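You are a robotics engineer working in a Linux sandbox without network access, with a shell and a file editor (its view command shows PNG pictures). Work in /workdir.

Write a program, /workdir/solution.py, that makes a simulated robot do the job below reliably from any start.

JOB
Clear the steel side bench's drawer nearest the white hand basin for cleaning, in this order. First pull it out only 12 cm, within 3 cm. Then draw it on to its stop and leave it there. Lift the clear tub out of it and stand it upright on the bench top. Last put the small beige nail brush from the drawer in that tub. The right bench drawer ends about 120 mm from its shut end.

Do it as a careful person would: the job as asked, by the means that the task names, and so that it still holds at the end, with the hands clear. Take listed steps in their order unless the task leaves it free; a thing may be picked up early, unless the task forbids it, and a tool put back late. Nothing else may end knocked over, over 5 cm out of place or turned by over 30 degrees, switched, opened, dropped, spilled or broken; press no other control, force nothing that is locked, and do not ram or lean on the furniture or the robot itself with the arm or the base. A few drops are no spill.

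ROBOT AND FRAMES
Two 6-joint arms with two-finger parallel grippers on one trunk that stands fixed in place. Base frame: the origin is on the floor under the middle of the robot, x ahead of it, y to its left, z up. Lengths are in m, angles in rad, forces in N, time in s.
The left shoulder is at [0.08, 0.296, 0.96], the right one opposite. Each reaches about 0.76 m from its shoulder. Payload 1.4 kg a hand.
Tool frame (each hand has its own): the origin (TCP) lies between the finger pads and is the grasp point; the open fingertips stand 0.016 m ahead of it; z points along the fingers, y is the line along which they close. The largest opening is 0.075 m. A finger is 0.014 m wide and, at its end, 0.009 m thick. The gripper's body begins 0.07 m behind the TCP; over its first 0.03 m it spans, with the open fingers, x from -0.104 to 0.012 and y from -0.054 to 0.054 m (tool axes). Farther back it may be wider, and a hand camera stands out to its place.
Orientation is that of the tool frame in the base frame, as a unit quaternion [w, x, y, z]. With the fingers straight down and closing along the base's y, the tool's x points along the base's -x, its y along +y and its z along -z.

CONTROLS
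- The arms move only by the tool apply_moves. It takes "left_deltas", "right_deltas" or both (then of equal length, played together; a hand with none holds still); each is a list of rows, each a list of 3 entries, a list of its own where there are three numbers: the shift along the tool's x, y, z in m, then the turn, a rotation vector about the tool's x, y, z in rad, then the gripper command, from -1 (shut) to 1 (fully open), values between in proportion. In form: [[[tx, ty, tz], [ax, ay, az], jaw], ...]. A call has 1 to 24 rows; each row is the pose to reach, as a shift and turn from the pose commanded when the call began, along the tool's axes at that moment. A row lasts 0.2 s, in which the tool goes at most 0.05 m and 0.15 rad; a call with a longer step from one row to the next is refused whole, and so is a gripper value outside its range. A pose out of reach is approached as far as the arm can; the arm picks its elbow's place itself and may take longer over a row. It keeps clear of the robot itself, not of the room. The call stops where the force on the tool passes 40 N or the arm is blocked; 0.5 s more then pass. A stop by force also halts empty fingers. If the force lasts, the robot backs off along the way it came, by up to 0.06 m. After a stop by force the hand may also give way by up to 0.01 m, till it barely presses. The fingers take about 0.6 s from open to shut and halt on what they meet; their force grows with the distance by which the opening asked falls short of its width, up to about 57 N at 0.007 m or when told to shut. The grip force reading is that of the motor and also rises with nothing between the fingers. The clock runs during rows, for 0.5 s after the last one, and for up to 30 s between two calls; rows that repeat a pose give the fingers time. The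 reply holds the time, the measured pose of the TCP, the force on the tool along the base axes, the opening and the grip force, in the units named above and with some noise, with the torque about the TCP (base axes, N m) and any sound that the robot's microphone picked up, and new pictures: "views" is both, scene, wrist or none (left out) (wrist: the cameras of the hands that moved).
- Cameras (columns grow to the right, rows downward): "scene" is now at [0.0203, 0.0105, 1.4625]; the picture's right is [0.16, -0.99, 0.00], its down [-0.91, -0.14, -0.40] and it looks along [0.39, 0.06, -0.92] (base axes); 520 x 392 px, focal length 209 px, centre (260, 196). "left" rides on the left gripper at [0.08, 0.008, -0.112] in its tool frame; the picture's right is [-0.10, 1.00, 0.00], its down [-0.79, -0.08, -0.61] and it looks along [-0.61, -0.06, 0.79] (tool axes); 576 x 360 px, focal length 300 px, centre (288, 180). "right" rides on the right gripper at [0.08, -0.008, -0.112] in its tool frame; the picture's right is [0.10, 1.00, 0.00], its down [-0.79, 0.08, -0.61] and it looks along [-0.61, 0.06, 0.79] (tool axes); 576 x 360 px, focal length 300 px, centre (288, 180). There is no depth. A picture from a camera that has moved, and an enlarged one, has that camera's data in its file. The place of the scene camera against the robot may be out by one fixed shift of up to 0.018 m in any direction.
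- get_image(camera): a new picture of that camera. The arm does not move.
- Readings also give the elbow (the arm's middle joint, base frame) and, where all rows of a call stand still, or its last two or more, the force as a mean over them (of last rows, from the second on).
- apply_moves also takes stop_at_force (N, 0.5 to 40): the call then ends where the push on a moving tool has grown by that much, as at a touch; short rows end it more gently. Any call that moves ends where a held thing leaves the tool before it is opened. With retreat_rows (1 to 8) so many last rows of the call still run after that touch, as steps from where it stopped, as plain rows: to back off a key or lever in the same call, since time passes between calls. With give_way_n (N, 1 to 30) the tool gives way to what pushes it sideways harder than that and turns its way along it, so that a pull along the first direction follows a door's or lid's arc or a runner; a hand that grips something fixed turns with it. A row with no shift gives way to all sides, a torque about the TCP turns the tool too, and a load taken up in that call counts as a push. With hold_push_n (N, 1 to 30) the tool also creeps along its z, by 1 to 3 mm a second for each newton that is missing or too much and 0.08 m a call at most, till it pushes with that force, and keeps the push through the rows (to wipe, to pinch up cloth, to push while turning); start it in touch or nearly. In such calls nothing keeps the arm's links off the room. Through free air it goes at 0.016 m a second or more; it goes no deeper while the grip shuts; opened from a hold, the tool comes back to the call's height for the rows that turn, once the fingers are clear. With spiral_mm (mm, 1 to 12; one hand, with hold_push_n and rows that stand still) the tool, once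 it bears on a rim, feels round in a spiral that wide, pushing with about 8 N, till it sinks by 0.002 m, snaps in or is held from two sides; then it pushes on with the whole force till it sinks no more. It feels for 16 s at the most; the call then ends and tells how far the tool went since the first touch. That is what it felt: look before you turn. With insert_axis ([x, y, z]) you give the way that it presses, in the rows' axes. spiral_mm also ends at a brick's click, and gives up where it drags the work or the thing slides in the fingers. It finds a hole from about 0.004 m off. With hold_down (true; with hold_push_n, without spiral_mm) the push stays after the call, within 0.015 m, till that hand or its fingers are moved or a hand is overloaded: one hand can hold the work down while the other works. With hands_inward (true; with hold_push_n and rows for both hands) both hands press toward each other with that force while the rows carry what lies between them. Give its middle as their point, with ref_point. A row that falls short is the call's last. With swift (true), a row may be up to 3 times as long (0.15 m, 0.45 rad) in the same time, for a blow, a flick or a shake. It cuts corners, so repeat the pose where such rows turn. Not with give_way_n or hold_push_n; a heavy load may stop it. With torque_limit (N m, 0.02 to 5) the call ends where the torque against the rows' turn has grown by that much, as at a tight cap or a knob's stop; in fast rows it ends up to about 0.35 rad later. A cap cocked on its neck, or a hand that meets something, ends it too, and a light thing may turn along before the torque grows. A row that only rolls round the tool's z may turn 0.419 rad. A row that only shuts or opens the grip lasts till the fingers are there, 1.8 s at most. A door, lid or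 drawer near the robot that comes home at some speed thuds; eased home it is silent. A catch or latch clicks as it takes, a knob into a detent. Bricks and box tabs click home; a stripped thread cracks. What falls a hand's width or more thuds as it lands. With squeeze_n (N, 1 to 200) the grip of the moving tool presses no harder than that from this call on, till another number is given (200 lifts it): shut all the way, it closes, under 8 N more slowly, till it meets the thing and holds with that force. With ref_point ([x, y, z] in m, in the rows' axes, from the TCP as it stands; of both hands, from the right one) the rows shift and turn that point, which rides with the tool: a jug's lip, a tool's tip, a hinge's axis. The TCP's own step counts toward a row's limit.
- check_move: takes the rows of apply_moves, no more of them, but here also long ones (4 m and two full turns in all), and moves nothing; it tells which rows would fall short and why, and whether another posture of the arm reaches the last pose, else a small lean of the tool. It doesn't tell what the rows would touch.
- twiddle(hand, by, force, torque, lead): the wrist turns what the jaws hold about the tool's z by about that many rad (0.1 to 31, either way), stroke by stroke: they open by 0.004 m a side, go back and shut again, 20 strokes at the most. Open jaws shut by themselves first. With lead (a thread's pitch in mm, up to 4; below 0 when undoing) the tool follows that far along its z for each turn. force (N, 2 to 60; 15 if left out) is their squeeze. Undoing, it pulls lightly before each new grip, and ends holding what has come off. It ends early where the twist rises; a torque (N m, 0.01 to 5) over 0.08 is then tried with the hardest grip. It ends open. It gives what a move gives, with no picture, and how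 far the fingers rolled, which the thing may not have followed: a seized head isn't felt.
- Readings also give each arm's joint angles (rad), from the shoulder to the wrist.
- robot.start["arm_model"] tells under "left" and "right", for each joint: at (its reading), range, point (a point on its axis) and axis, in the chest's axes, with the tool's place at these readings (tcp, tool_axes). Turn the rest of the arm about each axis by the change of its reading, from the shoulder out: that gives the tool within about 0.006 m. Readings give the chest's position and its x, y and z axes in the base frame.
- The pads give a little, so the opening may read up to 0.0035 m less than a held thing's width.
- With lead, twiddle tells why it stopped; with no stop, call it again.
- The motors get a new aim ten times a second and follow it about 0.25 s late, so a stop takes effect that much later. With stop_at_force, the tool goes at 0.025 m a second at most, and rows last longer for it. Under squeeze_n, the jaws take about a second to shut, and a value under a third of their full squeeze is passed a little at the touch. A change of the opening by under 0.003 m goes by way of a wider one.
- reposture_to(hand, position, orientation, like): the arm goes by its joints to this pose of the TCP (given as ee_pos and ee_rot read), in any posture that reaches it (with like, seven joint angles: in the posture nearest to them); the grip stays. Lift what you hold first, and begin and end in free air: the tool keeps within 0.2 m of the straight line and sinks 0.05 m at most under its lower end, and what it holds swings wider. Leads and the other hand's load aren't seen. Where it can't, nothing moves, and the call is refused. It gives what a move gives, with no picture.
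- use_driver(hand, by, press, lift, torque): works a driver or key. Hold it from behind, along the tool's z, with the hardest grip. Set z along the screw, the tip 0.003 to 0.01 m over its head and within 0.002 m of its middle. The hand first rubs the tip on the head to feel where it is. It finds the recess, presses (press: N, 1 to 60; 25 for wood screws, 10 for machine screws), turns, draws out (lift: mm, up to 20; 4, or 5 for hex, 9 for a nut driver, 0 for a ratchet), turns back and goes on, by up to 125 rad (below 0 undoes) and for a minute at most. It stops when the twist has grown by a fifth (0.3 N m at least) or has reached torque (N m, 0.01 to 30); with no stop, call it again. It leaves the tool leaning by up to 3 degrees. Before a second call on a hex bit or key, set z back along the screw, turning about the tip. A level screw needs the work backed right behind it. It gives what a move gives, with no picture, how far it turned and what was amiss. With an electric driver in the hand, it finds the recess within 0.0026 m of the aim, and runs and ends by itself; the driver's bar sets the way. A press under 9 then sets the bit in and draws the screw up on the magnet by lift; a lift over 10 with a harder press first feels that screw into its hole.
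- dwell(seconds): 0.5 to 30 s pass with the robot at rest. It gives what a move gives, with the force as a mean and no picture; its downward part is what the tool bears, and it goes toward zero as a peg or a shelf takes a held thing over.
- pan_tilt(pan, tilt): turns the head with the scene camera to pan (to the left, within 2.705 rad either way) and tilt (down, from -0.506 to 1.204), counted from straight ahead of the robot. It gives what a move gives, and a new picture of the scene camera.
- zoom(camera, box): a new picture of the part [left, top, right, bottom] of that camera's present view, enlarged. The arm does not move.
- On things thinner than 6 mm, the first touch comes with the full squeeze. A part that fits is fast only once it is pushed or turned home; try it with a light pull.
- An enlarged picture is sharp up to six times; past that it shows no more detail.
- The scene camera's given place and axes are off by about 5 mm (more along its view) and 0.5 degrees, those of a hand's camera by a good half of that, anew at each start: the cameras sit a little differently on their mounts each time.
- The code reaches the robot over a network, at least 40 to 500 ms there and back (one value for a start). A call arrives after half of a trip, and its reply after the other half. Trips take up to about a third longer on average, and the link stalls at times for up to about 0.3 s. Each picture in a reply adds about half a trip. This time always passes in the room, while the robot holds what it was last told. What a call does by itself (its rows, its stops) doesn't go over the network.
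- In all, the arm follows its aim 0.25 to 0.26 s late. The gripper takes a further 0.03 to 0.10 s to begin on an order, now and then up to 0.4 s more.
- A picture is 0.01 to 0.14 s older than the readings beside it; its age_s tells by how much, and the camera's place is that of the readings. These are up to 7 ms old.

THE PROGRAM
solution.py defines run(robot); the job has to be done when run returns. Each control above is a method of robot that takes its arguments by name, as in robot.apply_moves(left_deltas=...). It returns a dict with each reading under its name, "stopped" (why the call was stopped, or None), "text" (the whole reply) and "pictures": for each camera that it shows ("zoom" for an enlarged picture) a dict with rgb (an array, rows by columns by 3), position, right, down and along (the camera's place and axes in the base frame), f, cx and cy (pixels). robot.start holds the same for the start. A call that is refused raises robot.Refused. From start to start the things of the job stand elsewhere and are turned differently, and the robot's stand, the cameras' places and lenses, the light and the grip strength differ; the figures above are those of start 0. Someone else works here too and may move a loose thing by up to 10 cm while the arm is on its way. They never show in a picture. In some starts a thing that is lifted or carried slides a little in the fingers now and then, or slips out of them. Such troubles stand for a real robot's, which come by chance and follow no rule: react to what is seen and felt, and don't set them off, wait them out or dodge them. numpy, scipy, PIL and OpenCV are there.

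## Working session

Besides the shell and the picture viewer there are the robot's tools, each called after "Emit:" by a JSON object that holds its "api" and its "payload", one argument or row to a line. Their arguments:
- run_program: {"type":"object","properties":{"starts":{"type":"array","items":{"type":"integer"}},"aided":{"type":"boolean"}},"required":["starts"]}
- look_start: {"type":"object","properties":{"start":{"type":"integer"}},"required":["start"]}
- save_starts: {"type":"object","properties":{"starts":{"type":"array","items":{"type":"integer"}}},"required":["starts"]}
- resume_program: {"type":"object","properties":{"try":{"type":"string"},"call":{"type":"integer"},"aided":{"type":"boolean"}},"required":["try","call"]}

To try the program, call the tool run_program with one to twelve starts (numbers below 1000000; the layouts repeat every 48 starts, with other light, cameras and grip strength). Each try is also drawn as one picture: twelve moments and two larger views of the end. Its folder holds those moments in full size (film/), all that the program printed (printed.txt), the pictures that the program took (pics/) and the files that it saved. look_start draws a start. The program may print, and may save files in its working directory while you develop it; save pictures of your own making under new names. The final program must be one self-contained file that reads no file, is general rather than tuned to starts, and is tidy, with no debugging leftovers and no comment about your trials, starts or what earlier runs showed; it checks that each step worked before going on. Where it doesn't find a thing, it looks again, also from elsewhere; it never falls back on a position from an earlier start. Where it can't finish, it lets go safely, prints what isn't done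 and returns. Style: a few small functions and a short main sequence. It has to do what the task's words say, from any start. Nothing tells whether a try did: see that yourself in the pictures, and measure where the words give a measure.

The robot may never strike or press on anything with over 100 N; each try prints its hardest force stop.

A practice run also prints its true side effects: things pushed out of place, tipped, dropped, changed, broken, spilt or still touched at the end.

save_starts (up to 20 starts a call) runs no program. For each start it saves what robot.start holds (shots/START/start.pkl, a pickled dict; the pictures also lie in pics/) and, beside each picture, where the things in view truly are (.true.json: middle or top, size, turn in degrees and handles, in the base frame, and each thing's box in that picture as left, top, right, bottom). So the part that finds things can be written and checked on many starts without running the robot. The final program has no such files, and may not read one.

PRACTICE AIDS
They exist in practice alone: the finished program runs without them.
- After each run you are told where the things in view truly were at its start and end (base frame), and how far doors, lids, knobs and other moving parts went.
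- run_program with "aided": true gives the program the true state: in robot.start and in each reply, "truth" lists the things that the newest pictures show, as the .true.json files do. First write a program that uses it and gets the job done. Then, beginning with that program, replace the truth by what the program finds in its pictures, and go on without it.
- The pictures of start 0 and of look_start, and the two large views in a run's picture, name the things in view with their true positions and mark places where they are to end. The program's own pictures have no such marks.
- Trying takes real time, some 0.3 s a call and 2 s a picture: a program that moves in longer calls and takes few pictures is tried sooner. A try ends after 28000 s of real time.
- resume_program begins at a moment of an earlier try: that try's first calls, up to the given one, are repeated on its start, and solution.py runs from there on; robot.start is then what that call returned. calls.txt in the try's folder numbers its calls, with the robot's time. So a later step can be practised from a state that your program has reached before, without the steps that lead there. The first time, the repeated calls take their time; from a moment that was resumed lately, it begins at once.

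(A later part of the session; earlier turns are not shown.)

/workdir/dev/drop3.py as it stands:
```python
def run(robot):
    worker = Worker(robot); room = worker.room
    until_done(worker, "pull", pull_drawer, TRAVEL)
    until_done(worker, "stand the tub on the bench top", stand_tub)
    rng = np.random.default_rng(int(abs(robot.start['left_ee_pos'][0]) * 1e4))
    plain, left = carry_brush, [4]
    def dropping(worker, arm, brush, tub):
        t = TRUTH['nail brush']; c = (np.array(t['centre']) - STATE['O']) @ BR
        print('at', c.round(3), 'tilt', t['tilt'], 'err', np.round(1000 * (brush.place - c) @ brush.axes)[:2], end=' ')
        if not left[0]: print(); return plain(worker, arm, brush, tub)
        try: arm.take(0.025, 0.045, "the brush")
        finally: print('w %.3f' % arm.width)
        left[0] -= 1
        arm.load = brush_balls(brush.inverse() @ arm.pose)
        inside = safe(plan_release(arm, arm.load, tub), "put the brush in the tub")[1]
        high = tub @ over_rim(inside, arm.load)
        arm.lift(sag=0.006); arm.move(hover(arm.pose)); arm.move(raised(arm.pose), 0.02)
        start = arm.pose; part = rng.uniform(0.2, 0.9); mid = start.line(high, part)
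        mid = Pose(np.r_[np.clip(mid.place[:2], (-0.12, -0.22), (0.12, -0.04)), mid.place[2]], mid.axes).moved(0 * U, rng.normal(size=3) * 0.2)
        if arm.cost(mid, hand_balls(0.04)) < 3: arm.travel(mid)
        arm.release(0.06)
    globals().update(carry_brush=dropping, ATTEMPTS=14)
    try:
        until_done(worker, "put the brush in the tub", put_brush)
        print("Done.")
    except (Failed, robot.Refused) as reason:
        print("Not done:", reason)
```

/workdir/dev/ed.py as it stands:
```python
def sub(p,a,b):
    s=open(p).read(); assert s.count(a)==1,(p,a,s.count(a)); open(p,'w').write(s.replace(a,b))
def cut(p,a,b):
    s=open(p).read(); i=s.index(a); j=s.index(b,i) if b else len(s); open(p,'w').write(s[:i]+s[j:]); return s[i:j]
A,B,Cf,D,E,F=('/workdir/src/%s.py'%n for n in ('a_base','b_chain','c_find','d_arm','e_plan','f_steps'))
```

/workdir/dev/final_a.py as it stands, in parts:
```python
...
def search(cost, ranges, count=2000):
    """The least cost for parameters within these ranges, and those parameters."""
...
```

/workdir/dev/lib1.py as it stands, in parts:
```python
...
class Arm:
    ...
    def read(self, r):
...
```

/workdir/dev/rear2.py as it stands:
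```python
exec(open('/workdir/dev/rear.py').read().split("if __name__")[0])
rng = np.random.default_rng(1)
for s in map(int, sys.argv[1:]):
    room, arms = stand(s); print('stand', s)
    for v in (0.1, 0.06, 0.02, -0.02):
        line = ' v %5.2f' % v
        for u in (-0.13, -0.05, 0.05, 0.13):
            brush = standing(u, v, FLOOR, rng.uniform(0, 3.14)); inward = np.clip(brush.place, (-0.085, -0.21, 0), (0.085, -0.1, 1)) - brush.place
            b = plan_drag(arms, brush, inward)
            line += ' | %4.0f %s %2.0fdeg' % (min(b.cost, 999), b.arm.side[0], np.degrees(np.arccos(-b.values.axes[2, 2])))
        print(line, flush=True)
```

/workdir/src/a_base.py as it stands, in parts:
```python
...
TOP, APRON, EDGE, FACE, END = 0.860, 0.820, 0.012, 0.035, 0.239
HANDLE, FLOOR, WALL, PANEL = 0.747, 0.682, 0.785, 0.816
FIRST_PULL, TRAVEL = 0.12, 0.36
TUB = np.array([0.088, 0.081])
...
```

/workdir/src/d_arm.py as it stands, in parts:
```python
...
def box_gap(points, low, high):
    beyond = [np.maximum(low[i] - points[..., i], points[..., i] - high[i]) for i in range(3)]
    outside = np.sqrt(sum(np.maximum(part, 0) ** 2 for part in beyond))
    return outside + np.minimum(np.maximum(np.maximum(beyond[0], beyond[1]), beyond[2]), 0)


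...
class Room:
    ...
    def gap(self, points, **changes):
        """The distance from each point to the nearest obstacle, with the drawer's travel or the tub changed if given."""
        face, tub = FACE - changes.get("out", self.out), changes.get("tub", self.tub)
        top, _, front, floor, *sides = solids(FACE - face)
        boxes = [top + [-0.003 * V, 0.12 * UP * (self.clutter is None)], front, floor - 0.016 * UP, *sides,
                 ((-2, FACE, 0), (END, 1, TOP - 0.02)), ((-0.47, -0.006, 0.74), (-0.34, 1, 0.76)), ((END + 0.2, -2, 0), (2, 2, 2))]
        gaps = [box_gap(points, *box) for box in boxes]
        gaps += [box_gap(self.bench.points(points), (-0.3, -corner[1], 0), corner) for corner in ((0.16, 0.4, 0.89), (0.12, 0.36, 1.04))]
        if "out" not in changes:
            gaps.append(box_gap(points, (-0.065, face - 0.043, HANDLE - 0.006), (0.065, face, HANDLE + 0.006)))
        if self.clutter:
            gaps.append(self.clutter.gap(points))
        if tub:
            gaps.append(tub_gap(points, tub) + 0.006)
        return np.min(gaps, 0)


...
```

View /workdir/view/a.png

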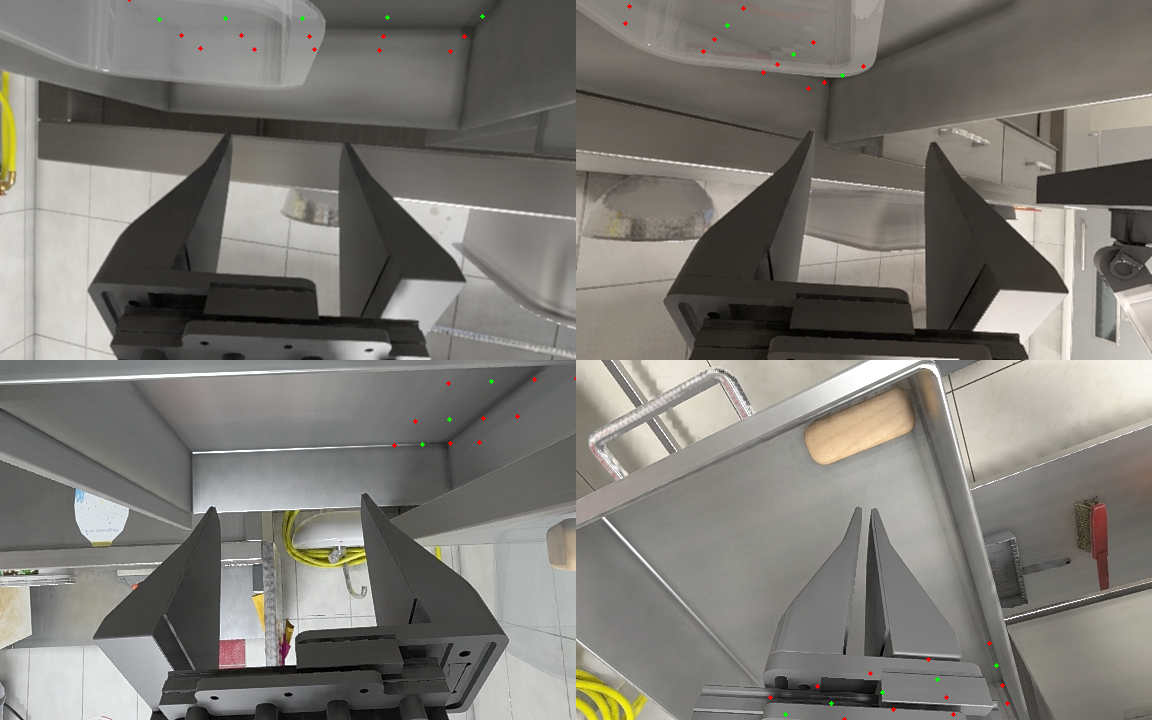

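```bash
cd /workdir; python3 - <<'E'
exec(open('/workdir/dev/ed.py').read())
sub(A,'FIRST_PULL, TRAVEL = 0.12, 0.36','FIRST_PULL, TRAVEL, DEPTH = 0.12, 0.36, 0.46')
sub(D,'''                 ((-2, FACE, 0), (END, 1, TOP - 0.02)), ((-0.47, -0.006, 0.74), (-0.34, 1, 0.76)), ((END + 0.2, -2, 0), (2, 2, 2))]
        gaps = [box_gap(points, *box) for box in boxes]
''','''                 ((-0.47, -0.006, 0.74), (-0.34, 1, 0.76)), ((END + 0.2, -2, 0), (2, 2, 2))]
        case, hollow = ((-2, FACE, 0), (END, 1, TOP - 0.02)), ((-0.186, -1, 0.674), (0.186, face + DEPTH, APRON))
        gaps = [box_gap(points, *box) for box in boxes] + [np.maximum(box_gap(points, *case), -box_gap(points, *hollow))]
''')
E
(python3 dev/rear2.py 41 0 2 > view/o1.txt &  python3 dev/rear2.py 16 40 44 > view/o2.txt; wait); cat view/o1.txt view/o2.txt | grep -v "v -0.02"
```

```text
stand 41
 v  0.10 |   10 r 52deg |   14 r 58deg |   11 l 77deg |   19 l 73deg
 v  0.06 |    2 r 67deg |    2 r 47deg |    2 l 72deg |    2 r 50deg
 v  0.02 |    0 r 37deg |    1 r 41deg |    1 r 39deg |    1 r 43deg
stand 0
 v  0.10 |   12 r 55deg |   11 r 50deg |   11 l 71deg |   27 r 62deg
 v  0.06 |    3 r 58deg |    3 r 51deg |    2 r 51deg |    8 r 62deg
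 v  0.02 |    1 r 41deg |    0 r 38deg |    1 r 42deg |    1 r 50deg
stand 2
 v  0.10 |   13 l 52deg |   16 l 55deg |    8 l 73deg |   34 l 76deg
 v  0.06 |    5 l 55deg |    2 r 48deg |    2 l 70deg |    6 l 71deg
 v  0.02 |    0 l 38deg |    1 l 42deg |    1 r 49deg |    2 r 57deg
stand 16
 v  0.10 |   12 l 52deg |   24 l 72deg |   16 l 72deg |  163 l 76deg
 v  0.06 |    3 r 48deg |    3 r 48deg |    7 l 71deg |   40 r 63deg
 v  0.02 |    1 r 41deg |    1 r 47deg |    2 r 56deg |    6 r 61deg
stand 40
 v  0.10 |   22 l 65deg |   25 l 66deg |   43 l 69deg |  296 r 78deg
 v  0.06 |    6 r 49deg |    6 r 51deg |   24 r 62deg |  181 r 65deg
 v  0.02 |    1 r 46deg |    1 r 50deg |    2 r 56deg |   17 r 60deg
stand 44
 v  0.10 |   22 r 61deg |  101 r 62deg |  323 r 65deg |  965 r 77deg
 v  0.06 |   10 r 56deg |    8 r 54deg |   78 r 61deg |  376 r 68deg
 v  0.02 |    1 r 46deg |    2 r 56deg |   23 r 59deg |  120 r 64deg
```

```bash
cd /workdir; sed -i 's/(-0.12, -0.22), (0.12, -0.04)/(-0.12, -0.09), (0.12, -0.05)/; s/left = carry_brush, \[4\]/left = carry_brush, [3]/; s/ATTEMPTS=14/ATTEMPTS=12/' dev/drop3.py; cat src/[a-f]_*.py dev/drop3.py dev/debug.py > solution.py; python3 -m py_compile solution.py && echo ok
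```

```text
ok
```

Emit:
{"api": "run_program", "payload": {
  "starts": [40,41,35,0,16,26],
  "aided": true
}}

```text
start 40: the program ran to its end; ended at 1526 s after 429 calls; force stops 0; side effects: none; picture: runs/031_start40/film.png
truly, at the start (base frame, m): right bench drawer middle [0.858, 0.142, 0.714], slid to 0.0 (shut 0.0, open 0.36); steel pan middle [0.567, 0.422, 0.91], turned -45.0 degrees; middle bench drawer middle [0.571, 0.429, 0.714], slid to 0.0 (shut 0.0, open 0.36); left bench drawer middle [0.284, 0.716, 0.714], slid to 0.0 (shut 0.0, open 0.36)
truly, at the end (base frame, m): right bench drawer middle [0.603, -0.112, 0.714], slid to 0.36 (shut 0.0, open 0.36); clear tub middle [0.698, 0.121, 0.91], turned -171.0 degrees; side bench top [0.615, 0.544, 0.86], turned -135.0 degrees; nail brush middle [0.75, -0.012, 0.698], turned -81.0 degrees; flour scoop middle [0.395, 0.591, 0.887], turned -43.0 degrees; steel pan middle [0.567, 0.422, 0.91], turned -45.0 degrees; tray of chicken breast middle [0.233, 0.752, 0.884], turned -47.0 degrees; middle bench drawer middle [0.571, 0.429, 0.714], slid to 0.0 (shut 0.0, open 0.36)
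truly, parts that move: right bench drawer slides from 0 (shut) to 360 (open) mm: 0 at the start, 0 to 360 on the way, 360 at the end; middle bench drawer slides from 0 (shut) to 360 (open) mm: 0 at the start, 0 to 0 on the way, 0 at the end; left bench drawer slides from 0 (shut) to 360 (open) mm: 0 at the start, 0 to 0 on the way, 0 at the end
Trouble while trying to stand the tub on the bench top: the right arm was stopped (stopped in row 11 (right hand): the held thing left the tool; the commanded pose is now the measured one)
Trouble while trying to stand the tub on the bench top: the right arm was stopped (stopped in row 2 (right hand): the held thing left the tool; the commanded pose is now the measured one)
Trouble while trying to stand the tub on the bench top: the fingers missed the tub
at [-0.085 -0.208  0.698] tilt 0 err [-0.  1.] w 0.035
Trouble while trying to put the brush in the tub: the brush was moved
Trouble while trying to put the brush in the tub: the brush was moved
Not done: could not put the brush in the tub, nor do what comes after
END out 0.36 tub [-0.098  0.078  0.86 ] 0 brush [ 0.131 -0.057 -0.179]

start 41: the program ran to its end; ended at 1184 s after 286 calls; force stops 1, the hardest at 40 N; side effects: none; picture: runs/031_start41/film.png
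truly, at the start (base frame, m): right bench drawer middle [0.752, 0.178, 0.714], slid to 0.0 (shut 0.0, open 0.36); steel pan middle [0.461, 0.457, 0.91], turned -45.0 degrees; middle bench drawer middle [0.465, 0.465, 0.714], slid to 0.0 (shut 0.0, open 0.36)
truly, at the end (base frame, m): right bench drawer middle [0.497, -0.077, 0.714], slid to 0.36 (shut 0.0, open 0.36); clear tub middle [0.614, 0.182, 0.91], turned 73.0 degrees; side bench top [0.509, 0.58, 0.86], turned -135.0 degrees; nail brush middle [0.748, 0.001, 0.698], turned 108.0 degrees; steel pan middle [0.461, 0.457, 0.91], turned -45.0 degrees; flour scoop middle [0.289, 0.626, 0.887], turned -43.0 degrees; middle bench drawer middle [0.465, 0.465, 0.714], slid to 0.0 (shut 0.0, open 0.36)
truly, parts that move: right bench drawer slides from 0 (shut) to 360 (open) mm: 0 at the start, 0 to 360 on the way, 360 at the end; middle bench drawer slides from 0 (shut) to 360 (open) mm: 0 at the start, 0 to 0 on the way, 0 at the end
at [-0.1   -0.264  0.698] tilt 0 err [ 1. -3.] w 0.036
Trouble while trying to put the brush in the tub: the hand met something on its way
Trouble while trying to put the brush in the tub: the hand met something on its way
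Trouble while trying to put the brush in the tub: the brush did not stay in its place
Trouble while trying to put the brush in the tub: the brush was moved
Trouble while trying to put the brush in the tub: the hand met something on its way
Trouble while trying to put the brush in the tub: the right arm was stopped (stopped in row 14 (right hand): the force on the tool passed its limit at 40 N (the readings are from after the stop); the commanded pose is now the measured one)
Trouble while trying to put the brush in the tub: the hand met something on its way
Trouble while trying to put the brush in the tub: the brush was moved
Trouble while trying to put the brush in the tub: the brush was moved
Not done: could not put the brush in the tub, nor do what comes after
END out 0.36 tub [-0.1    0.112  0.86 ] 0 brush [ 0.223 -0.033 -0.183]

start 35: the program ran to its end; ended at 433 s after 144 calls; force stops 0; side effects: nail brush was dropped, not set down; picture: runs/031_start35/film.png
truly, at the start (base frame, m): right bench drawer middle [0.787, 0.213, 0.714], slid to 0.0 (shut 0.0, open 0.36); steel pan middle [0.496, 0.492, 0.91], turned -45.0 degrees; middle bench drawer middle [0.5, 0.5, 0.714], slid to 0.0 (shut 0.0, open 0.36)
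truly, at the end (base frame, m): right bench drawer middle [0.533, -0.041, 0.714], slid to 0.3594 (shut 0.0, open 0.36); clear tub middle [0.66, 0.192, 0.91], turned 118.0 degrees; side bench top [0.544, 0.615, 0.86], turned -135.0 degrees; nail brush middle [0.658, 0.182, 0.882], turned 39.0 degrees; steel pan middle [0.496, 0.492, 0.91], turned -45.0 degrees; flour scoop middle [0.325, 0.662, 0.887], turned -43.0 degrees; middle bench drawer middle [0.5, 0.5, 0.714], slid to 0.0 (shut 0.0, open 0.36)
truly, parts that move: right bench drawer slides from 0 (shut) to 360 (open) mm: 0 at the start, 0 to 360 on the way, 359.4 at the end; middle bench drawer slides from 0 (shut) to 360 (open) mm: 0 at the start, 0 to 0 on the way, 0 at the end
at [-0.094 -0.172  0.698] tilt 0 err [-0.  3.] w 0.035
at [-0.088 -0.171  0.698] tilt 0 err [-2.  3.] w 0.035
at [-0.059 -0.021  0.698] tilt 0 err [ 0. -0.] w 0.037
at [-0.115 -0.036  0.699] tilt 90 err [-4.  2.] 
Done.
END out 0.3594 tub [-0.075  0.102  0.86 ] 0 brush [ 0.006 -0.008  0.004]

start 0: the program ran to its end; ended at 909 s after 284 calls; force stops 0; side effects: nail brush was dropped, not set down; picture: runs/031_start0/film.png
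truly, at the start (base frame, m): right bench drawer middle [0.787, 0.142, 0.714], slid to 0.0 (shut 0.0, open 0.36); steel pan middle [0.496, 0.422, 0.91], turned -45.0 degrees; middle bench drawer middle [0.5, 0.429, 0.714], slid to 0.0 (shut 0.0, open 0.36); flour scoop middle [0.325, 0.591, 0.887], turned -43.0 degrees
truly, at the end (base frame, m): right bench drawer middle [0.533, -0.112, 0.714], slid to 0.3594 (shut 0.0, open 0.36); clear tub middle [0.648, 0.159, 0.91], turned 71.0 degrees; side bench top [0.544, 0.544, 0.86], turned -135.0 degrees; nail brush middle [0.663, 0.163, 0.882], turned -122.0 degrees; steel pan middle [0.496, 0.422, 0.91], turned -45.0 degrees; flour scoop middle [0.325, 0.591, 0.887], turned -43.0 degrees; middle bench drawer middle [0.5, 0.429, 0.714], slid to 0.0 (shut 0.0, open 0.36); tray of chicken breast middle [0.162, 0.752, 0.884], turned -47.0 degrees
truly, parts that move: right bench drawer slides from 0 (shut) to 360 (open) mm: 0 at the start, 0 to 360 on the way, 359.4 at the end; middle bench drawer slides from 0 (shut) to 360 (open) mm: 0 at the start, 0 to 0 on the way, 0 at the end
at [-0.122 -0.189  0.698] tilt 0 err [-2.  4.] w 0.035
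at [-0.123 -0.201  0.698] tilt 0 err [-3.  3.] w 0.035
at [-0.118 -0.216  0.698] tilt 0 err [-1.  3.] w 0.035
Trouble while trying to put the brush in the tub: the hand met something on its way
Trouble while trying to put the brush in the tub: the hand met something on its way
Trouble while trying to put the brush in the tub: the hand met something on its way
Trouble while trying to put the brush in the tub: the hand met something on its way
at [-0.074 -0.062  0.698] tilt 77 err [ 3. 17.] 
Done.
END out 0.3594 tub [-0.11  0.12  0.86] 0 brush [0.008 0.013 0.004]

start 16: the program ran to its end; ended at 991 s after 301 calls; force stops 0; side effects: nail brush was dropped, not set down; picture: runs/031_start16/film.png
truly, at the start (base frame, m): right bench drawer middle [0.822, 0.178, 0.714], slid to 0.0 (shut 0.0, open 0.36); steel pan middle [0.532, 0.457, 0.91], turned -45.0 degrees; middle bench drawer middle [0.535, 0.465, 0.714], slid to 0.0 (shut 0.0, open 0.36)
truly, at the end (base frame, m): right bench drawer middle [0.568, -0.077, 0.714], slid to 0.36 (shut 0.0, open 0.36); clear tub middle [0.631, 0.174, 0.91], turned 107.0 degrees; side bench top [0.58, 0.58, 0.86], turned -135.0 degrees; nail brush middle [0.631, 0.159, 0.882], turned -151.0 degrees; steel pan middle [0.532, 0.457, 0.91], turned -45.0 degrees; flour scoop middle [0.36, 0.626, 0.887], turned -43.0 degrees; middle bench drawer middle [0.535, 0.465, 0.714], slid to 0.0 (shut 0.0, open 0.36); tray of chicken breast middle [0.198, 0.787, 0.884], turned -47.0 degrees
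truly, parts that move: right bench drawer slides from 0 (shut) to 360 (open) mm: 0 at the start, 0 to 360 on the way, 360 at the end; middle bench drawer slides from 0 (shut) to 360 (open) mm: 0 at the start, 0 to 0 on the way, 0 at the end
at [-0.084 -0.226  0.698] tilt 0 err [2. 2.] w 0.035
Trouble while trying to put the brush in the tub: the brush was moved
Trouble while trying to put the brush in the tub: the brush did not stay in its place
at [ 0.104 -0.063  0.698] tilt 77 err [-12.   2.] w 0.033
at [-0.028 -0.126  0.698] tilt 77 err [-4. 12.] w 0.033
Trouble while trying to put the brush in the tub: the hand met something on its way
Trouble while trying to put the brush in the tub: the hand met something on its way
Trouble while trying to put the brush in the tub: the hand met something on its way
at [ 0.036 -0.209  0.699] tilt 90 err [10.  4.] 
Done.
END out 0.36 tub [-0.133  0.068  0.86 ] 0 brush [ 0.011 -0.011  0.004]

start 26: the program ran to its end; ended at 1104 s after 281 calls; force stops 0; side effects: nail brush was dropped, not set down; picture: runs/031_start26/film.png
truly, at the start (base frame, m): right bench drawer middle [0.787, 0.284, 0.714], slid to 0.0 (shut 0.0, open 0.36); steel pan middle [0.496, 0.563, 0.91], turned -45.0 degrees; middle bench drawer middle [0.5, 0.571, 0.714], slid to 0.0 (shut 0.0, open 0.36); flour scoop middle [0.325, 0.732, 0.887], turned -43.0 degrees
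truly, at the end (base frame, m): right bench drawer middle [0.533, 0.029, 0.714], slid to 0.36 (shut 0.0, open 0.36); clear tub middle [0.658, 0.275, 0.91], turned 75.0 degrees; side bench top [0.544, 0.686, 0.86], turned -135.0 degrees; nail brush middle [0.712, 0.032, 0.698], turned 77.0 degrees; steel pan middle [0.496, 0.563, 0.91], turned -45.0 degrees; flour scoop middle [0.325, 0.732, 0.887], turned -43.0 degrees; middle bench drawer middle [0.5, 0.571, 0.714], slid to 0.0 (shut 0.0, open 0.36)
truly, parts that move: right bench drawer slides from 0 (shut) to 360 (open) mm: 0 at the start, 0 to 360 on the way, 360 at the end; middle bench drawer slides from 0 (shut) to 360 (open) mm: 0 at the start, 0 to 0 on the way, 0 at the end
at [-0.062 -0.086  0.698] tilt 0 err [3. 7.] w 0.036
at [-0.076 -0.095  0.698] tilt 0 err [3. 4.] w 0.035
Trouble while trying to put the brush in the tub: the brush did not stay in its place
Trouble while trying to put the brush in the tub: the brush did not stay in its place
Trouble while trying to put the brush in the tub: the brush did not stay in its place
Trouble while trying to put the brush in the tub: the brush did not stay in its place
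Trouble while trying to put the brush in the tub: the brush did not stay in its place
Trouble while trying to put the brush in the tub: the brush was moved
Trouble while trying to put the brush in the tub: the brush was moved
Not done: could not put the brush in the tub, nor do what comes after
END out 0.36 tub [-0.085  0.109  0.86 ] 0 brush [ 0.21  -0.134 -0.179]
```

```bash
cd /workdir; cp dev/final_a.py solution.py; cat > dev/dr.py <<'E'
import sys, re, pickle, numpy as np
# condensed log of the brush part: dr.py RUN from to
L = open('/workdir/runs/%s/detail.txt' % sys.argv[1]).read().split('\n'); a, b = map(int, sys.argv[2:4])
for l in L:
    if not l.strip() or not l.split()[0].isdigit() or not a <= int(l.split()[0]) <= b: continue
    if re.search(r'stops so far|clear tub|rest\.|reposture|brush head 0.86|plan_release|plan_survey|let_go|plan_brush', l): continue
    if ' reg ' in l and l.count('[') == 2 and len(l.split('[')[1].split()) <= 4: continue
    l = re.sub(r'put_brush\.|approach\.|find nail brush | w 0\.\d+ g \d+| rows \d+| 0\.682', '', l)
    print(re.sub(r'\[ ', '[', re.sub(r' +', ' ', l))[:135])
E
grep -n "FAILED\|release . rows 5" runs/031_start41/detail.txt | awk '{print $2,$3,$4}' | tr '\n' ';' | cut -c1-700; echo; python3 dev/dr.py 031_start41 240 480
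```

```text
56 #22 pull_drawer.release;130 #49 stand_tub.carry_tub.release;190 #69 put_brush.release;263 #91 put_brush.dropping.release;342 FAILED the;347 #109 let_go.let_go.release;430 FAILED the;435 #128 let_go.let_go.release;513 FAILED the;517 #143 let_go.let_go.release;629 #167 put_brush.release;713 FAILED the;719 #186 let_go.let_go.release;801 FAILED the;806 #205 let_go.let_go.release;881 FAILED the;884 #221 let_go.let_go.release;978 FAILED the;984 #242 let_go.let_go.release;1072 FAILED the;1079 #262 let_go.let_go.release;1166 FAILED the;1173 #283 let_go.let_go.release;1184 FAILED could;

 242 #84 move l f [-6 0 2] at [-0.108 -0.263 0.71 ] lag [2 -2 -3] 0 
 244 #85 dropping.take l f [1 0 1] at [-0.106 -0.264 0.711] lag [0 -1 -4] 0 | in hand [-6 6 13] foot 0.681 tilt 1
 248 #86 dropping.lift l f [3 0 -3] at [-0.112 -0.264 0.715] lag [6 -1 12] 1 | in hand [-6 5 14] foot 0.683 tilt 2
 252 #87 dropping.move l f [-1 0 -2] at [-0.119 -0.255 0.823] lag [4 2 11] 2 | in hand [-6 1 16] foot 0.788 tilt 9
 255 #88 dropping.move l f [-7 0 -2] at [-0.115 -0.253 0.943] lag [0 0 -1] 0 | in hand [-8 -1 16] foot 0.910 tilt 9
 260 #89 dropping.travel l f [8 1 2] at [-0.101 -0.053 1.024] lag [0 3 9] 2 | in hand [-4 -7 15] foot 0.974 tilt 41
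 261 #90 dropping.release l f [-1 0 0] at [-0.103 -0.054 1.022] lag [2 1 2] 1 | in hand [-5 -6 15] foot 0.972 tilt 40
 263 TEXT heard: thud
 263 #91 dropping.release l f [0 0 0] at [-0.102 -0.054 1.022] lag [1 1 2] 0 
 270 head 0.56 [0.099 0.041] 147 err [-15. -19. 1.] -4 tilt 90
 270 search plan_drag 2.4 [-2.35, 1.1, 0.919, 0.001]
 270 search plan_drag 1.3 [0.589, -0.195, -0.87, -0.02]
 300 #98 survey.travel r f [-5 -12 -3] at [0.053 -0.088 0.896] lag [-1 -1 -3] 1 
 300 reg 109 [-0.5 1. 1.9 -1.1 -0. 0.4] [3. 4. 7.]
 300 hand 0.55 [0.107 0.047] 147 err [-7. -13. 1.] -4 tilt 90
 300 search plan_drag 3.0 [-2.369, 1.1, 0.988, 0.009]
 300 search plan_drag 2.1 [-2.428, 0.701, 0.819, -0.007]
 318 #100 survey.travel r f [-3 -4 -3] at [0.059 -0.088 0.889] lag [1 0 4] 1 
 318 reg 104 [-0.4 1. 1.9 -0.9 -0.2 0.2] [2. 3. 7.]
 318 hand 0.55 [0.109 0.047] 147 err [-5. -13. 1.] -4 tilt 90
 337 #104 travel r f [0 -5 6] at [0.08 -0.008 0.856] lag [-8 -8 -37] 5 
 337 reg 103 [-0.5 0.9 1.8 -0.8 -0.3 -0.3] [2. 4. 9.]
 337 hand 0.39 [0.105 0.051] 144 err [-9. -9. 1.] -7 tilt 90
 337 head 0.21 [0.103 0.035] 111 err [-11. -25. 1.] -40 tilt 90
 342 #107 move r f [-7 -22 15] at [0.079 -0.007 0.856] lag [-14 -18 -75] 9 
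 342 FAILED the hand met something on its way
 357 head 0.56 [0.099 0.041] 150 err [-15. -19. 1.] -1 tilt 90
 357 search plan_drag 2.4 [-2.397, 1.1, 0.937, 0.004]
 357 search plan_drag 1.3 [0.56, -0.204, -0.901, -0.014]
 388 #117 survey.travel r f [-4 -13 -3] at [0.054 -0.086 0.903] lag [-2 -2 -8] 1 
 388 reg 96 [-0.5 0.9 1.7 -0.6 -0.3 0.2] [2. 2. 7.]
 388 hand 0.56 [0.107 0.047] 147 err [-7. -13. 1.] -4 tilt 90
 388 search plan_drag 3.0 [-2.395, 1.1, 0.99, 0.006]
 388 search plan_drag 2.1 [-2.434, 0.695, 0.835, -0.004]
 406 #119 survey.travel r f [1 3 1] at [0.056 -0.086 0.896] lag [1 -1 -3] 0 
 406 reg 102 [-0.5 0.9 1.7 -0.6 -0.3 0.2] [1. 2. 7.]
 406 hand 0.56 [0.107 0.047] 150 err [-7. -13. 1.] -1 tilt 90
 425 #123 travel r f [-2 -8 10] at [0.08 -0.003 0.866] lag [-9 -13 -48] 6 
 425 reg 99 [-0.5 0.7 1.5 -0.3 -0.4 -0.3] [1. 2. 8.]
 425 hand 0.38 [0.103 0.049] 150 err [-11. -11. 1.] -1 tilt 90
 425 head 0.25 [0.117 0.057] 78 err [3. -3. 1.] -73 tilt 90
 430 #126 move r f [-5 -17 16] at [0.079 -0.002 0.866] lag [-17 -28 -95] 12 
 430 FAILED the hand met something on its way
 446 head 0.56 [0.099 0.041] 147 err [-15. -19. 1.] -4 tilt 90
 446 search plan_drag 2.4 [-2.326, 1.1, 0.922, 0.005]
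 446 search plan_drag 1.2 [0.624, -0.193, -0.885, -0.016]
 476 #136 survey.travel r f [-3 -10 -2] at [0.055 -0.092 0.896] lag [1 0 -3] 1 
 476 reg 100 [-0.6 0.7 1.4 -0.2 -0.3 0.1] [1. 1. 6.]
 476 hand 0.57 [0.105 0.047] 153 err [-9. -13. 1.] 2 tilt 90
 476 search plan_drag 2.8 [-2.475, 1.1, 1.013, 0.009]
 476 search plan_drag 2.1 [-2.526, 0.702, 0.829, -0.004]
```

```bash
cd /workdir; python3 dev/dr.py 031_start40 700 800 | grep -v " reg "; echo ======; grep FAILED runs/031_start26/detail.txt | head -2;  python3 dev/dr.py 031_start26 400 500 | grep -v " reg "
```

```text
 709 #210 survey.travel r f [0 -2 -1] at [-0.12 -0.297 0.929] lag [-2 2 0] 1 
 709 hand 0.65 [-0.093 -0.221 ] 147 err [-1. -0. 1.] -2 tilt 0
 715 #212 travel r f [-1 0 0] at [-0.093 -0.222 0.854] lag [1 2 -4] 1 
 715 hand 0.72 [-0.091 -0.221 ] 147 err [1. -0. 1.] -2 tilt 0
 715 head 0.65 [-0.095 -0.223 ] 153 err [-3. -2. 1.] 4 tilt 0
 718 #215 move r f [-5 -11 -2] at [-0.093 -0.22 0.85 ] lag [0 1 -4] 0 
 721 #216 move r f [1 2 2] at [-0.092 -0.217 0.743] lag [0 -3 -7] 1 
 722 #217 move r f [-2 -3 1] at [-0.095 -0.223 0.737] lag [1 -1 -4] 0 
 723 #218 move r f [-4 -7 5] at [-0.094 -0.224 0.725] lag [1 0 -14] 0 
 725 #219 move r f [-5 -9 5] at [-0.087 -0.211 0.725] lag [4 0 -14] 0 
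 726 #220 release r f [3 7 0] at [-0.088 -0.211 0.726] lag [1 0 -1] 0 
 727 #221 release r f [0 2 0] at [-0.088 -0.211 0.726] lag [1 0 -1] 0 
 731 #222 move r f [0 2 -2] at [-0.087 -0.213 0.826] lag [1 2 9] 1 
 737 head 0.64 [-0.089 -0.211 ] 153 err [-4. -3. 1.] 3 tilt 0
 761 #229 survey.travel r f [0 -2 -1] at [-0.115 -0.285 0.932] lag [2 3 -2] 1 
 761 hand 0.64 [-0.085 -0.209 ] 153 err [-0. -1. 1.] 3 tilt 0
 772 #232 travel r f [-4 -3 1] at [-0.063 -0.222 0.808] lag [-1 -2 -5] 1 
 772 hand 0.54 [-0.085 -0.203 ] 150 err [-0. 5. 1.] 0 tilt 0
 772 head 0.60 [-0.091 -0.211 ] 147 err [-6. -3. 1.] -3 tilt 0
 776 #235 move r f [-3 -4 1] at [-0.064 -0.226 0.801] lag [-1 0 -4] 1 
 779 #236 move r f [-1 -2 1] at [-0.094 -0.201 0.709] lag [-4 -1 -5] 1 
 781 #237 dropping.take r f [2 2 2] at [-0.095 -0.201 0.708] lag [-3 -1 -5] 1 | in hand [14 0 1] foot 0.681 tilt 6
 785 #238 dropping.lift r f [5 6 -4] at [-0.097 -0.207 0.714] lag [-1 4 9] 1 | in hand [14 0 2] foot 0.685 tilt 5
 788 #239 dropping.move r f [-5 -6 -1] at [-0.068 -0.226 0.81 ] lag [3 3 9] 1 | in hand [10 1 4] foot 0.780 tilt 7
 791 #240 dropping.move r f [1 1 -2] at [-0.065 -0.225 0.927] lag [0 2 12] 2 | in hand [9 3 5] foot 0.897 tilt 7
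 795 #241 dropping.travel r f [-4 -12 -4] at [-0.074 -0.093 0.991] lag [0 4 2] 1 | in hand [16 3 2] foot 0.954 tilt 18
 796 #242 dropping.release r f [2 5 3] at [-0.074 -0.094 0.991] lag [0 1 0] 0 | in hand [16 3 3] foot 0.954 tilt 18
 798 TEXT heard: thud, thud
 798 #243 dropping.release r f [-2 -6 -2] at [-0.074 -0.094 0.992] lag [0 0 -1] 0 
======
  560 FAILED the brush did not stay in its place
  641 FAILED the brush did not stay in its place
 415 #127 survey.travel l f [-12 -5 -2] at [-0.015 -0.084 0.903] lag [-1 -3 -6] 1 
 415 hand 0.55 [0.101 -0.025 ] 129 err [-19. -12. 1.] 4 tilt 90
 415 search plan_drag 0.8 [-2.453, 0.68, 0.599, -0.0]
 415 search plan_drag 1.1 [-2.703, 0.19, 0.948, -0.012]
 433 #129 survey.travel l f [3 1 0] at [-0.019 -0.085 0.903] lag [0 -2 -3] 1 
 433 hand 0.54 [0.105 -0.023 ] 123 err [-15. -10. 1.] -2 tilt 90
 433 search plan_drag 0.9 [-2.041, 0.905, 0.271, 0.002]
 433 search plan_drag 1.2 [-2.819, -0.004, 0.946, -0.01]
 451 #131 survey.travel l f [-11 -5 -2] at [-0.015 -0.086 0.901] lag [-1 0 -5] 0 
 451 hand 0.55 [0.105 -0.021 ] 123 err [-15. -8. 1.] -2 tilt 90
 458 #133 travel l f [-6 -3 2] at [0.048 -0.039 0.827] lag [-2 1 -7] 0 
 458 hand 0.44 [0.109 -0.019 ] 123 err [-11. -6. 1.] -2 tilt 90
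 458 head 0.45 [0.103 -0.029 ] 129 err [-17. -16. 1.] 4 tilt 90
 462 #136 move l f [-2 -2 2] at [0.046 -0.04 0.819] lag [-2 3 -6] 1 
 465 #137 move l f [-9 -4 3] at [0.093 -0.019 0.736] lag [-3 -1 -8] 1 
 466 #138 move l f [3 2 0] at [0.093 -0.021 0.736] lag [-4 -4 -10] 1 
 467 #139 move l f [4 2 2] at [0.103 -0.016 0.735] lag [-14 -9 -31] 4 
 469 #140 move l f [5 2 -4] at [0.07 -0.096 0.702] lag [-1 -6 2] 1 
 470 #141 release l f [-3 0 0] at [0.07 -0.095 0.702] lag [0 -1 0] 0 
 472 #142 release l f [-2 0 0] at [0.07 -0.095 0.702] lag [0 -1 0] 0 
 475 #143 move l f [5 1 -3] at [0.025 -0.112 0.781] lag [0 0 7] 0 
 484 head 0.54 [0.107 -0.041 ] 117 err [-17. -16. 1.] -5 tilt 180
 484 search plan_drag 0.8 [-2.59, 0.414, 0.788, -0.001]
 484 search plan_drag 0.8 [-2.756, -0.046, 0.865, -0.004]
```

```bash
cd /workdir; python3 dev/dr.py 031_start26 500 562 | grep -v " reg " | cut -c1-100; echo =====; python3 dev/dr.py 031_start40 800 1000 | grep -v " reg \|survey\|release" | cut -c1-100; python3 - <<'E'
import glob
from PIL import Image
ims=[]
for r,a in ((26,148),(40,250)):
    ps=[p for p in sorted(glob.glob(f'runs/031_start{r}/pics/*.png')) if 'zoom' not in p and int(p.split('/')[-1][:3])>a+30]
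    ims+=[Image.open(p).convert('RGB') for p in ps[:2]]; print([p[-14:] for p in ps[:2]])
W=Image.new('RGB',(1152,720))
for i,im in enumerate(ims): W.paste(im,(576*(i%2),360*(i//2)))
W.save('view/a.png')
E
```

```text
 513 #152 survey.travel r f [-4 -11 -2] at [0.072 -0.179 0.896] lag [0 0 -5] 1 
 513 hand 0.54 [0.101 -0.067 ] 126 err [-23. -42. 1.] 4 tilt 180
 513 search plan_drag 0.5 [-0.006, 0.096, -0.672, -0.001]
 513 search plan_drag 0.5 [-2.943, -0.096, 0.716, -0.002]
 542 #156 survey.travel l f [-13 -5 -2] at [-0.019 -0.11 0.904] lag [-1 1 -2] 1 
 542 hand 0.51 [0.107 -0.035 ] 141 err [-17. -10. 1.] 19 tilt 180
 542 search plan_drag 0.8 [-2.731, 0.652, 0.632, 0.002]
 542 search plan_drag 0.9 [3.016, -0.148, 0.917, -0.004]
 560 #158 survey.travel l f [0 0 1] at [-0.012 -0.093 0.9 ] lag [0 3 -3] 1 
 560 hand 0.48 [0.101 -0.035 ] 126 err [-23. -10. 1.] 4 tilt 180
 560 FAILED the brush did not stay in its place
=====
 805 head 0.55 [0.015 0.003] 141 err [-18. -18. 1.] -3 tilt 180
 805 search plan_drag 5.1 [-0.63, 0.645, -1.111, -0.008]
 805 search plan_drag 1.2 [0.605, -0.021, -0.954, -0.008]
 831 hand 0.52 [0.019 -0.007 ] 135 err [-14. -28. 1.] -9 tilt 180
 831 search plan_drag 3.3 [-0.446, 0.503, -1.129, -0.009]
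 831 search plan_drag 0.9 [-3.142, -0.111, 0.915, -0.005]
 848 hand 0.50 [0.021 -0.003 ] 129 err [-12. -24. 1.] -15 tilt 180
 848 search plan_drag 3.8 [-0.05, 0.13, -1.14, -0.022]
 848 search plan_drag 1.1 [0.772, -0.005, -0.931, -0.011]
 866 hand 0.50 [0.019 -0.005 ] 138 err [-14. -26. 1.] -6 tilt 180
 873 #256 travel r f [-3 -6 3] at [0.032 -0.073 0.834] lag [-2 -1 -8] 1 
 873 hand 0.61 [0.033 0.007] 141 err [0. -14. 1.] -3 tilt 180
 873 head 0.42 [0.013 0.001] 141 err [-20. -20. 1.] -3 tilt 180
 877 #259 move r f [-4 -7 3] at [0.03 -0.074 0.828] lag [-3 0 -10] 1 
 880 #260 move r f [1 2 1] at [0.027 -0.023 0.738] lag [-2 -2 -7] 1 
 882 #261 move r f [-7 -15 6] at [0.027 -0.024 0.715] lag [-2 -2 -6] 1 
 885 #262 move r f [2 4 -3] at [0.022 -0.123 0.701] lag [3 0 8] 1 
 891 #265 move r f [2 5 -3] at [0.024 -0.17 0.781] lag [0 -1 6] 0 
 902 head 0.54 [0.017 0.003] 147 err [-16. -18. 1.] 3 tilt 180
 902 search plan_drag 6.0 [-0.862, 0.791, -1.071, -0.003]
 902 search plan_drag 1.6 [0.313, 0.099, -0.965, -0.012]
 928 hand 0.51 [0.021 -0.005 ] 138 err [-12. -26. 1.] -6 tilt 180
 928 search plan_drag 4.1 [-0.336, 0.323, -1.155, -0.014]
 928 search plan_drag 1.0 [0.752, -0.156, -0.923, -0.004]
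 943 hand 0.52 [0.021 -0.005 ] 141 err [-12. -26. 1.] -3 tilt 180
 950 #277 travel r f [1 1 1] at [0.021 -0.067 0.837] lag [-4 0 -11] 1 
 950 hand 0.64 [0.027 0.009] 141 err [-6. -12. 1.] -3 tilt 180
 950 head 0.43 [0.013 0.001] 141 err [-20. -20. 1.] -3 tilt 180
 954 #280 move r f [0 -1 2] at [0.017 -0.068 0.823] lag [-4 0 -8] 1 
 957 #281 move r f [-1 -2 0] at [0.02 -0.019 0.741] lag [-2 -2 -8] 1 
 958 #282 move r f [-2 -8 4] at [0.018 -0.021 0.715] lag [0 0 -4] 0 
 961 #283 move r f [1 4 -3] at [0.015 -0.116 0.705] lag [3 0 6] 1 
 967 #286 move r f [3 5 -4] at [0.01 -0.161 0.787] lag [0 -2 5] 0 
 976 head 0.54 [0.017 0.003] 147 err [-16. -18. 1.] 3 tilt 180
 976 search plan_drag 5.9 [-0.691, 0.613, -1.122, -0.005]
 976 search plan_drag 1.6 [0.183, 0.225, -0.977, -0.01]
['/188_right.png', 's/193_left.png']
['/288_right.png', '/291_right.png']
```

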